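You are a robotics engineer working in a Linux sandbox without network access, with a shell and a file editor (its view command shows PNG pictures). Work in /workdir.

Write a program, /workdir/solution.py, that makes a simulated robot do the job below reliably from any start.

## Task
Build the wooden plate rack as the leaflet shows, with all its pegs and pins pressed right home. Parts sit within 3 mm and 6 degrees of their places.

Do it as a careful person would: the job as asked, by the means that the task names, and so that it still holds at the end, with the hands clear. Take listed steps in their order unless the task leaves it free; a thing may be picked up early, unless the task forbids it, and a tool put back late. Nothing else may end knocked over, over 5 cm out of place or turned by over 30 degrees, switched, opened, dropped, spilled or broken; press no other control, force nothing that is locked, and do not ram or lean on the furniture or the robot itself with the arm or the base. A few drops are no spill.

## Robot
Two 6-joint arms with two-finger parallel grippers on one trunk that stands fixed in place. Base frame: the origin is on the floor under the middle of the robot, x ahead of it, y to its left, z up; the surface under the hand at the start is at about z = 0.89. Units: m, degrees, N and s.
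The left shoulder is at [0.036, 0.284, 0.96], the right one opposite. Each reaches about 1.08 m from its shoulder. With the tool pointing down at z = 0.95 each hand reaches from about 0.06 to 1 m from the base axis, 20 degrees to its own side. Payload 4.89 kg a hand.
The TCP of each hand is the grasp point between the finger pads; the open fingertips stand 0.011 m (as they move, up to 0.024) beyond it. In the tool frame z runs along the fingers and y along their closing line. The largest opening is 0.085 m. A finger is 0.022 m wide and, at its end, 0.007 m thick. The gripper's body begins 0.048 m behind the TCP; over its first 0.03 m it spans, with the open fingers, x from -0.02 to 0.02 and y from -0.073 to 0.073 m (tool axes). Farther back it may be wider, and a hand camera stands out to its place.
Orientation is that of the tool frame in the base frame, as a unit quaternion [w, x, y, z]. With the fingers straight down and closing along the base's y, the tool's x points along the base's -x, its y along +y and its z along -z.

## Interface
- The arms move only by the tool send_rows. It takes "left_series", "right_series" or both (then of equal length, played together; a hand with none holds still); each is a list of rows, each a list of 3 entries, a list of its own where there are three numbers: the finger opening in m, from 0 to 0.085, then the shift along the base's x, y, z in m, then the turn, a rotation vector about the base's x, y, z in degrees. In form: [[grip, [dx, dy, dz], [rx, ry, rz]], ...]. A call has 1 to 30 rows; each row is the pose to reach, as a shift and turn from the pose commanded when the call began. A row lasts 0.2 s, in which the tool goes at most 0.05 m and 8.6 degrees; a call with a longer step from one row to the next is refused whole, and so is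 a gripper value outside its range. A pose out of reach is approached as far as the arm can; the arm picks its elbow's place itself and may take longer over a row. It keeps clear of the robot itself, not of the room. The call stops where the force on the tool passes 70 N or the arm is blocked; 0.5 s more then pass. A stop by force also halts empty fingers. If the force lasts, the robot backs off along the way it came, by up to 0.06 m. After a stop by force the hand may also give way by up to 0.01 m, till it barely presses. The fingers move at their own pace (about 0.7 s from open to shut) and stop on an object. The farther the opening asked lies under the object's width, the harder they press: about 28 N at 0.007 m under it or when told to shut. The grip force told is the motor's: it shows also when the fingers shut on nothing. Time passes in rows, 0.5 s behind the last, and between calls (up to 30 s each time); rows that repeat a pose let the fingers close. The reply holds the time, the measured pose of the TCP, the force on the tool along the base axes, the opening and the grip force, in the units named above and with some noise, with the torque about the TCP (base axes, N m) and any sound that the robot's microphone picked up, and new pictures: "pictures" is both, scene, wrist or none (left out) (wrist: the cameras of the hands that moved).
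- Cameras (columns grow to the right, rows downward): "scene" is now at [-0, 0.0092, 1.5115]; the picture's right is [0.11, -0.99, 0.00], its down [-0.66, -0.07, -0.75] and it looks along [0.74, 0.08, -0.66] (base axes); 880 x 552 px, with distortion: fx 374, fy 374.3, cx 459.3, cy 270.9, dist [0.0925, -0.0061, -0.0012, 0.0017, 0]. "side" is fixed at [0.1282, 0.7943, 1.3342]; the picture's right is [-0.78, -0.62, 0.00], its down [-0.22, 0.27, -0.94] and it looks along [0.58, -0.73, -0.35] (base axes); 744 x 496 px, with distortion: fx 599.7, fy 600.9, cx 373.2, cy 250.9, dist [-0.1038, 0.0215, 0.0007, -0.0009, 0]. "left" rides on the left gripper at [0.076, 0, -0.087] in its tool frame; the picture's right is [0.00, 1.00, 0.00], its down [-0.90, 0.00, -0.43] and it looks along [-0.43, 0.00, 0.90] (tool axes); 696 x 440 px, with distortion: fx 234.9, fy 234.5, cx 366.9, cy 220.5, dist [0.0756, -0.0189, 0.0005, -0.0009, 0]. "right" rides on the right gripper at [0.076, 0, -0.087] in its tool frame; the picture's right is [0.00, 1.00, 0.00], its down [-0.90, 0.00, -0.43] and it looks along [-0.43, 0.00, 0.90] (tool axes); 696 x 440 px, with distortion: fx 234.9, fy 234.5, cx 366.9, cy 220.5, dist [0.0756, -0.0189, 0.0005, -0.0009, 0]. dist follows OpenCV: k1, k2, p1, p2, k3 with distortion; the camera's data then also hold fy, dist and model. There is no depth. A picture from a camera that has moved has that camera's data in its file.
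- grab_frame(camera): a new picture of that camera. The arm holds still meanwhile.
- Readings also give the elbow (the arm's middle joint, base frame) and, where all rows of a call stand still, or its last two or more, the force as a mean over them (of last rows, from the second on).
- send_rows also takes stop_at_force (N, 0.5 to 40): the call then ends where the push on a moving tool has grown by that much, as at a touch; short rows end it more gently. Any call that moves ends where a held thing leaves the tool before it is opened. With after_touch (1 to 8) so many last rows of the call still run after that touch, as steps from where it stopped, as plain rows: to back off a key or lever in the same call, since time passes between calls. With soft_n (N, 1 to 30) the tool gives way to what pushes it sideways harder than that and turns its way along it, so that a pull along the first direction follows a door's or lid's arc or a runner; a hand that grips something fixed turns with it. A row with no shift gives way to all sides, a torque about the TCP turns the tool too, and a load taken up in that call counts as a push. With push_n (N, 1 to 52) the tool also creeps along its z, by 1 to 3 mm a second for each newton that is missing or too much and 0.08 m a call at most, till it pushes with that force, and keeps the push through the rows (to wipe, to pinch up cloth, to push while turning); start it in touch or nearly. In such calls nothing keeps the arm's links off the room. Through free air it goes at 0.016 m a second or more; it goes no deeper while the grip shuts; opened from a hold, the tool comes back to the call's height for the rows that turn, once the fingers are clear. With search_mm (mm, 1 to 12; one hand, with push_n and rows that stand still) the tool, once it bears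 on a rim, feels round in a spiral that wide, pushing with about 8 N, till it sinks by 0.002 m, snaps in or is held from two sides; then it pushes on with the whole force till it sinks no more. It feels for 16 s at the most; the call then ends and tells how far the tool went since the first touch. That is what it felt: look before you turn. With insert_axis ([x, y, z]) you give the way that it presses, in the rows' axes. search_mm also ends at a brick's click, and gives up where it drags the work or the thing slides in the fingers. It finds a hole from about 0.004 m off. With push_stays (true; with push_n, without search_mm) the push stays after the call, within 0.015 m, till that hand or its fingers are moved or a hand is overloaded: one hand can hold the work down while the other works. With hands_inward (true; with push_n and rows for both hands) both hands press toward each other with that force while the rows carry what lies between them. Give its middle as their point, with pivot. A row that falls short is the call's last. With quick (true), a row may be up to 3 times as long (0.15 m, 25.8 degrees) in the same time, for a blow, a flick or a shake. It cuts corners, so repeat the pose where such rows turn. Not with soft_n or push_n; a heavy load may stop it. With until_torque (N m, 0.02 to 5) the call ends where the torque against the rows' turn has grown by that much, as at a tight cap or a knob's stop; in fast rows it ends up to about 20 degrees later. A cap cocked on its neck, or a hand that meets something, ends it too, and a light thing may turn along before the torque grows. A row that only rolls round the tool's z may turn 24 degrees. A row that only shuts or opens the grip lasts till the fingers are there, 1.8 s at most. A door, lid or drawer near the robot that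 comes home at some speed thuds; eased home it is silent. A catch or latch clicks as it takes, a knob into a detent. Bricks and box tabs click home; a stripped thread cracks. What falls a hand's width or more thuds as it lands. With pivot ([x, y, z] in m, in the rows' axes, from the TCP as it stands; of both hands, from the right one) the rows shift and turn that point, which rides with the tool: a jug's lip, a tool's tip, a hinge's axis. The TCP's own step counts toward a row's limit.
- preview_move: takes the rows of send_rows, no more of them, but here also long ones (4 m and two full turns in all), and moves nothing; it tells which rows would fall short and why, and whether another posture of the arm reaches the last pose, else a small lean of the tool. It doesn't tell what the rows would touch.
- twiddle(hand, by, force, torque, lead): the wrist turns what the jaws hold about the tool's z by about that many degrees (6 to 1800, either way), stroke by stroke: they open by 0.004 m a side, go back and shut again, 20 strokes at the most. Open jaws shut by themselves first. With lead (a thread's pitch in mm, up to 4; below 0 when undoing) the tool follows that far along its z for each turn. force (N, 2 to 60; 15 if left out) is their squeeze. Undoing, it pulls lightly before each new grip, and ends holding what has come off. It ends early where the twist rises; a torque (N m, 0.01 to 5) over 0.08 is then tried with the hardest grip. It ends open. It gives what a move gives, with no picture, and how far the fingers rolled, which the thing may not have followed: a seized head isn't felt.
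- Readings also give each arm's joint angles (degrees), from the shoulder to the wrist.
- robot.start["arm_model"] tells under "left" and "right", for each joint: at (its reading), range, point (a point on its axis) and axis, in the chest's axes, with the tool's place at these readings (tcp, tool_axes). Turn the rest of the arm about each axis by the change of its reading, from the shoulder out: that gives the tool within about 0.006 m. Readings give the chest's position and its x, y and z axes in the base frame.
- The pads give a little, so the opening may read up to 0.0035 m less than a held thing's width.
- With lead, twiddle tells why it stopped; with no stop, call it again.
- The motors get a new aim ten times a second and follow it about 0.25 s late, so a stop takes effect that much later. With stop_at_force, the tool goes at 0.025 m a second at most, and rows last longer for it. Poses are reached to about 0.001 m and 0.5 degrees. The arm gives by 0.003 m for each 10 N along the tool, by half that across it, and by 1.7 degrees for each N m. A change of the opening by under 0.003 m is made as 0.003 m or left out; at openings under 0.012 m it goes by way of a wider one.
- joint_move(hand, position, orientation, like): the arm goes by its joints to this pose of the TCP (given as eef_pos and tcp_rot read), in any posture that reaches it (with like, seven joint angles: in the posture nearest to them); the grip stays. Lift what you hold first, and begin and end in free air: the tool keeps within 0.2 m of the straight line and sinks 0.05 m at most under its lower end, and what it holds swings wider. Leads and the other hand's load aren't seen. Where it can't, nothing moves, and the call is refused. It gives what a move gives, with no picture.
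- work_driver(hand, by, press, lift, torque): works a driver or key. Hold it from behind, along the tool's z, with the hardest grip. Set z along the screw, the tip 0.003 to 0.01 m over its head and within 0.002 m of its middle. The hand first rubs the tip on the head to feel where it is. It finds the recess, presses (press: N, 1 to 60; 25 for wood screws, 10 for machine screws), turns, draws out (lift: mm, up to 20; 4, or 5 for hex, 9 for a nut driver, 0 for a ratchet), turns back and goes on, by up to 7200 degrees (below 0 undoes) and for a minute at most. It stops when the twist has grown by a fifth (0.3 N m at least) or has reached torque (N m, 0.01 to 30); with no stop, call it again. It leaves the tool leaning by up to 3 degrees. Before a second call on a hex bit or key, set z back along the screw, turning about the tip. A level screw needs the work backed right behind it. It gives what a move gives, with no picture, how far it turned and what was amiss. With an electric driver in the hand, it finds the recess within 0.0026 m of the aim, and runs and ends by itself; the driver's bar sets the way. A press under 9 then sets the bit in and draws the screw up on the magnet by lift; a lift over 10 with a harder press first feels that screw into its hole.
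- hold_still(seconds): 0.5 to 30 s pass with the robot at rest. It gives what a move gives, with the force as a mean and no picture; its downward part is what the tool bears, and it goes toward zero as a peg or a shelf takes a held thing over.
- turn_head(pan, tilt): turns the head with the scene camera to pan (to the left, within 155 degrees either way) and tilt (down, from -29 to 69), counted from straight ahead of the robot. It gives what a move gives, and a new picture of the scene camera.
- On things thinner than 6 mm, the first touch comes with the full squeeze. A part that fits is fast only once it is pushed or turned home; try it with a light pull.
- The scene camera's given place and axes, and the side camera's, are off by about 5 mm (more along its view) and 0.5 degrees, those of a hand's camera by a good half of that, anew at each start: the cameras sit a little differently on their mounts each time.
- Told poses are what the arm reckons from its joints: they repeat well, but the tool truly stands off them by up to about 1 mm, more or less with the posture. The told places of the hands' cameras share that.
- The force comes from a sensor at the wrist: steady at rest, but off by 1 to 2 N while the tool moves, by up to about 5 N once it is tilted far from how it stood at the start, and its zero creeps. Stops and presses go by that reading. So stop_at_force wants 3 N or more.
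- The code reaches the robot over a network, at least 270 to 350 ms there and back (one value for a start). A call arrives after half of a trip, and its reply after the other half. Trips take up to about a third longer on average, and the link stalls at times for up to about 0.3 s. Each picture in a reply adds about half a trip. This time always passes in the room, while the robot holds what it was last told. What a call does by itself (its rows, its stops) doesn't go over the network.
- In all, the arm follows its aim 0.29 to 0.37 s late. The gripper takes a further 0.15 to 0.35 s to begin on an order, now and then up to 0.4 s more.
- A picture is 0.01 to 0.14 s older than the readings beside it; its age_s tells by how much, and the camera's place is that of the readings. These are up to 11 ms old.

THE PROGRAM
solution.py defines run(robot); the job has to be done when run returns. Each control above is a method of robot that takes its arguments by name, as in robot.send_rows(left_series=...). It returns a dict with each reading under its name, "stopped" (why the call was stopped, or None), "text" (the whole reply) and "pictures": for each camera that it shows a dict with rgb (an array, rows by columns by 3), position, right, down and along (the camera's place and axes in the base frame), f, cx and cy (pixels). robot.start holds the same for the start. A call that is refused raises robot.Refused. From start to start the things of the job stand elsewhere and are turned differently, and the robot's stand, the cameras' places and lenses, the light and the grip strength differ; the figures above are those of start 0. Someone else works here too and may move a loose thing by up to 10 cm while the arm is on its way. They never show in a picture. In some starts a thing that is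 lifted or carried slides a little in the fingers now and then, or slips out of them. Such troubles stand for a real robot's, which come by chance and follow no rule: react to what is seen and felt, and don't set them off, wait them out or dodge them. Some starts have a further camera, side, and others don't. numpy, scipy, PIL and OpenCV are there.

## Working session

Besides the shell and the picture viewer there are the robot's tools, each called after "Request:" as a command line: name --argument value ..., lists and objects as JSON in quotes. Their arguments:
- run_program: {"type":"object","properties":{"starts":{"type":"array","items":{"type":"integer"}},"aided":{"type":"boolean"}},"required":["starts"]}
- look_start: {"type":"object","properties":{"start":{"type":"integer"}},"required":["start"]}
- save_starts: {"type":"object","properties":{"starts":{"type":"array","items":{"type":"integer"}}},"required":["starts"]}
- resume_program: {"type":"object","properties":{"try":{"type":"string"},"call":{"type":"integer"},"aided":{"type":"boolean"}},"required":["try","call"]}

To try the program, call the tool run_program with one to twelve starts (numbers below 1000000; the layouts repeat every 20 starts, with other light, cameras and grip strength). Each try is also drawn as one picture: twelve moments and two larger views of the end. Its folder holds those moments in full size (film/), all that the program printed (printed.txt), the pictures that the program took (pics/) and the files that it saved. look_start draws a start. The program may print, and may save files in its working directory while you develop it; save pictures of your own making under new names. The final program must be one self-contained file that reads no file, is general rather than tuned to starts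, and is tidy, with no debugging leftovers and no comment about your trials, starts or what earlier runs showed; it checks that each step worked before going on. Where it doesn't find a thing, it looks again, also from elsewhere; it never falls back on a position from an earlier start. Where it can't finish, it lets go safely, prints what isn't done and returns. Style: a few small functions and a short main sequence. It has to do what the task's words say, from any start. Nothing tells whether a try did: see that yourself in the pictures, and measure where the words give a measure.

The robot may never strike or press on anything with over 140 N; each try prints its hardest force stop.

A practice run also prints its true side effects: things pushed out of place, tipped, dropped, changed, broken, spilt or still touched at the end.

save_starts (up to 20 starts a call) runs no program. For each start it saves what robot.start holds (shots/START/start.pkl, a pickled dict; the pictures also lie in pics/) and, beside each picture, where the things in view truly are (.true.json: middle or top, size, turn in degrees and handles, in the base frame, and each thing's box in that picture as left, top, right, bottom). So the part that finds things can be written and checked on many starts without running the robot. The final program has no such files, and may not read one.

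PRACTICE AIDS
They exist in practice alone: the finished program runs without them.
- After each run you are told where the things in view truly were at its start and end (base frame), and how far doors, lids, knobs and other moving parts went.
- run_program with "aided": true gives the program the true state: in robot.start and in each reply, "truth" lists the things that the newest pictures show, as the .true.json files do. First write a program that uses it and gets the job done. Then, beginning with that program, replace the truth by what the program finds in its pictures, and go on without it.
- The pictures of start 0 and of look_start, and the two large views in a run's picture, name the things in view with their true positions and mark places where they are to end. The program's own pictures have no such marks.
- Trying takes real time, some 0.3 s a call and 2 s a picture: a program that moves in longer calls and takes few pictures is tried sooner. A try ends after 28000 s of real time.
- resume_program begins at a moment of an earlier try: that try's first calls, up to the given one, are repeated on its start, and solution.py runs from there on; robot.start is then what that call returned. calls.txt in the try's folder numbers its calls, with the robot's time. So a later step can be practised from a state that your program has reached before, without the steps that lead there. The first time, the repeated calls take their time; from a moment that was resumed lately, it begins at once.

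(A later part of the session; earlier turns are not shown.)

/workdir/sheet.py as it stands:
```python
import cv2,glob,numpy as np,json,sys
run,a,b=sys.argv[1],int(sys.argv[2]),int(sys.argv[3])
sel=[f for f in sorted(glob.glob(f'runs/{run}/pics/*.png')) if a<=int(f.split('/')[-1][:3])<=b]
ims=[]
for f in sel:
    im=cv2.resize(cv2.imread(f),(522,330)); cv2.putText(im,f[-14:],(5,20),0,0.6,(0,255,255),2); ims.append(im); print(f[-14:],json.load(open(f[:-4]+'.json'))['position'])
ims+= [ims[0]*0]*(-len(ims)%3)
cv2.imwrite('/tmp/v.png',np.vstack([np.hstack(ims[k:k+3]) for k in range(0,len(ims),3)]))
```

```bash
cd /workdir && python3 /tmp/end.py | tail -13; python3 sheet.py 036_start105 244 294 >/dev/null; cp /tmp/v.png /tmp/v1.png; python3 sheet.py 036_start105 481 508 > /dev/null; cp /tmp/v.png /tmp/v2.png
```

```text
residuals in the board frame (u,v) mm; pose fitted to the pegs and pins
96 board diff [0.2 0.2] hoops [0.1 0.1] [0.6 0.6] pot [0.6 0.1] pegs max 0.5
97 board diff [ 0.1 -0.4] hoops [-0.1  0. ] [-0.2 -0. ] pot [-1.4 -0.4] pegs max 0.8
98 board diff [-0.1 -0.2] hoops [-0.3 -0.4] [0.4 0. ] pot [-0.7 -0.6] pegs max 0.7
99 board diff [ 0.5 -0. ] hoops [-0.2 -0.4] [ 0.  -0.3] pot [-1.4  0.9] pegs max 0.8
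100 board diff [-0.3  0.6] hoops [-0.  -0.3] [ 0.4 -0.7] pot [-1.2  0.8] pegs max 0.5
101 board diff [-0.3 -0.4] hoops [-0.2  0.2] [ 0.1 -0.9] pot [-2.2  0.1] pegs max 0.6
102 board diff [-0.3  0.5] hoops [0.2 0.3] [0.1 0.2] pot [-0.1  1.4] pegs max 0.8
103 board diff [-0.2 -0.3] hoops [-0.2 -0.1] [-0.2  0.1] pot [-0.3  0.4] pegs max 0.7
104 board diff [0.3 0. ] hoops [ 0.5 -0. ] [0.2 0.2] pot [-1.6 -0.4] pegs max 1.0
105 board diff [-0.  -0.2] hoops [0.1 0.6] [-0.1 -0.2] pot [-1.5 -1. ] pegs max 0.4
106 board diff [-0.4 -0.4] hoops [-0.1 -0.3] [-0.1  0.5] pot [-1.8  0.4] pegs max 0.7
107 board diff [ 0.5 -0.2] hoops [ 0.5 -0.7] [-0.4 -0.4] pot [-1.2 -0.3] pegs max 0.8
```

View /tmp/v1.png

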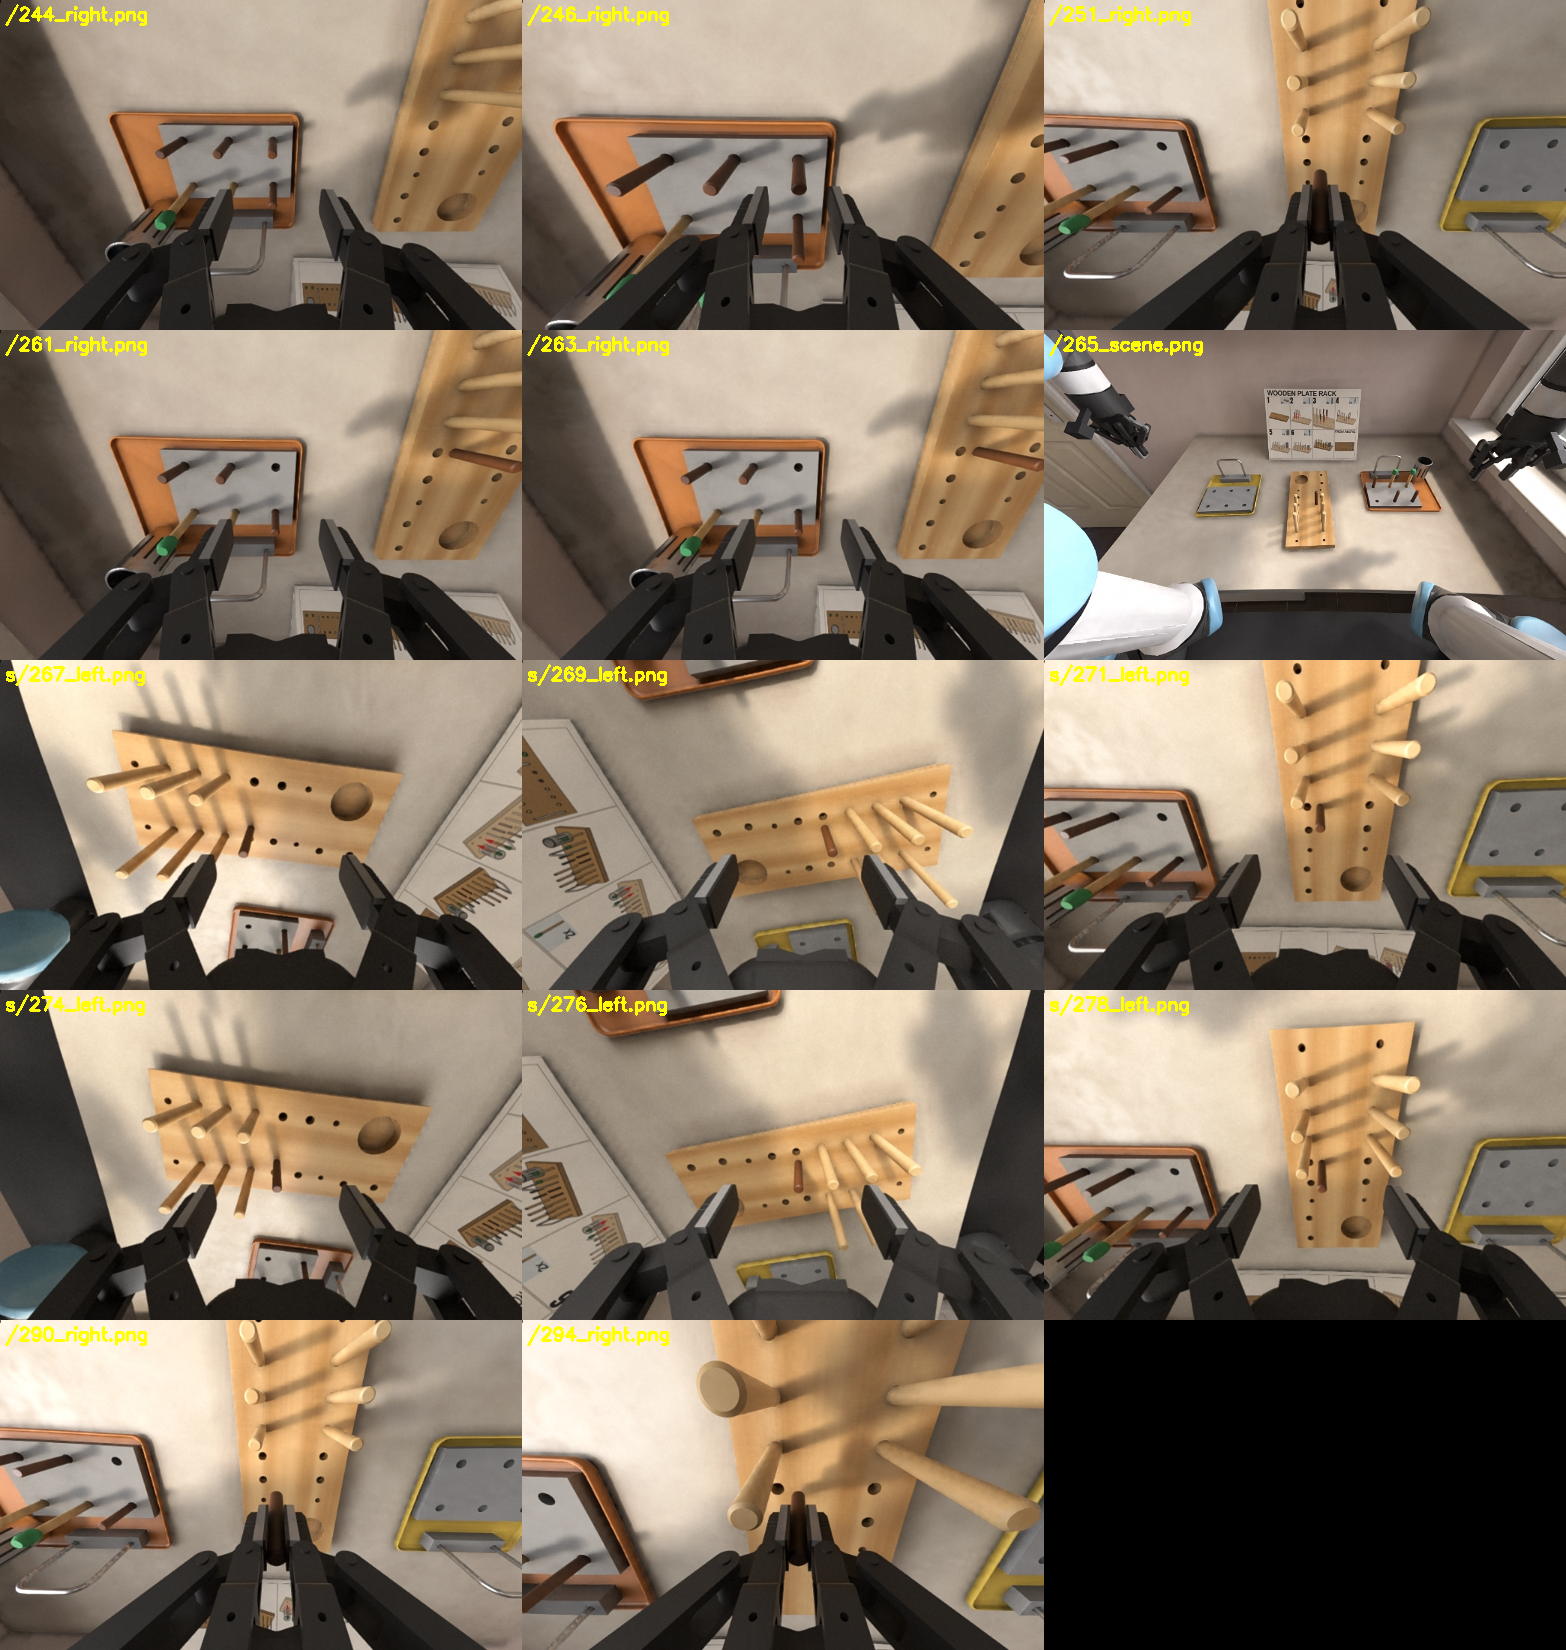

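View /tmp/v2.png

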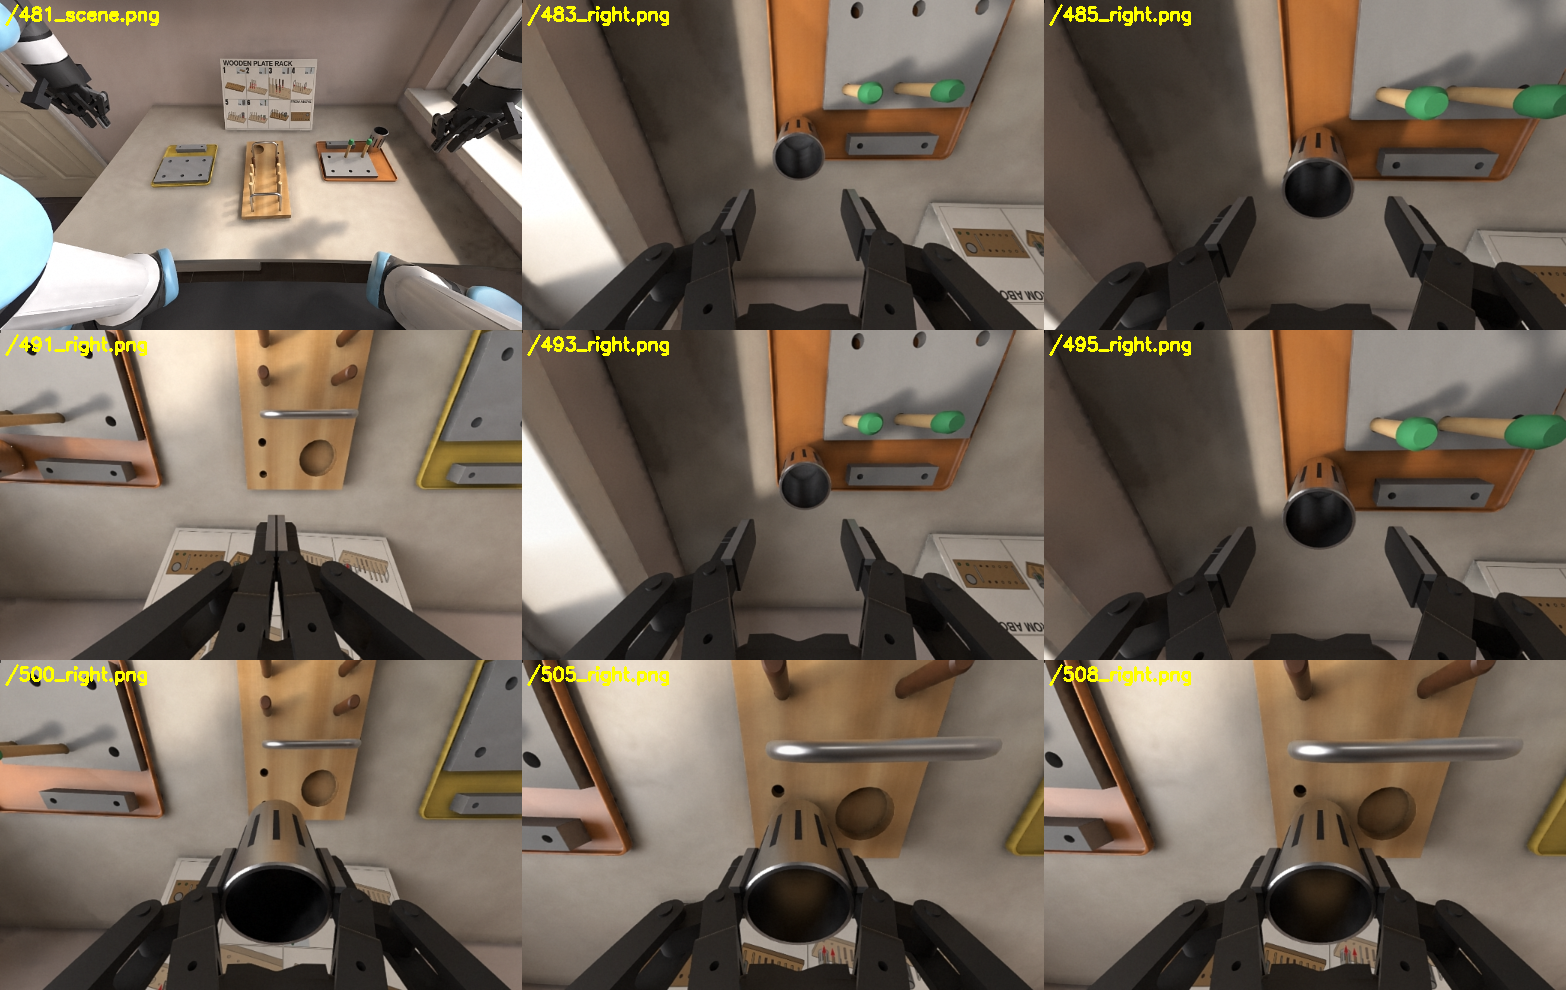

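```bash
cd /workdir && ls runs/036_start106/pics/*.png | sed 's/.*\///' | head -60 | tr '\n' ' '; python3 sheet.py 036_start106 26 110 >/dev/null
```

```text
000_left.png 000_right.png 000_scene.png 000_side.png 004_scene.png 007_right.png 009_right.png 012_right.png 014_right.png 018_left.png 021_left.png 023_left.png 026_left.png 029_left.png 039_left.png 042_scene.png 044_left.png 047_left.png 054_left.png 059_left.png 062_left.png 071_left.png 075_left.png 079_left.png 097_scene.png 099_left.png 101_left.png 107_left.png 112_left.png 115_left.png 133_scene.png 135_left.png 137_left.png 143_left.png 147_left.png 151_left.png 168_scene.png 170_left.png 172_left.png 178_left.png 182_left.png 185_left.png 202_scene.png 204_left.png 206_left.png 211_left.png 216_left.png 219_left.png 235_scene.png 237_left.png 239_left.png 244_left.png 249_left.png 252_left.png 268_scene.png 270_right.png 272_right.png 277_right.png 281_right.png 285_right.png 
```

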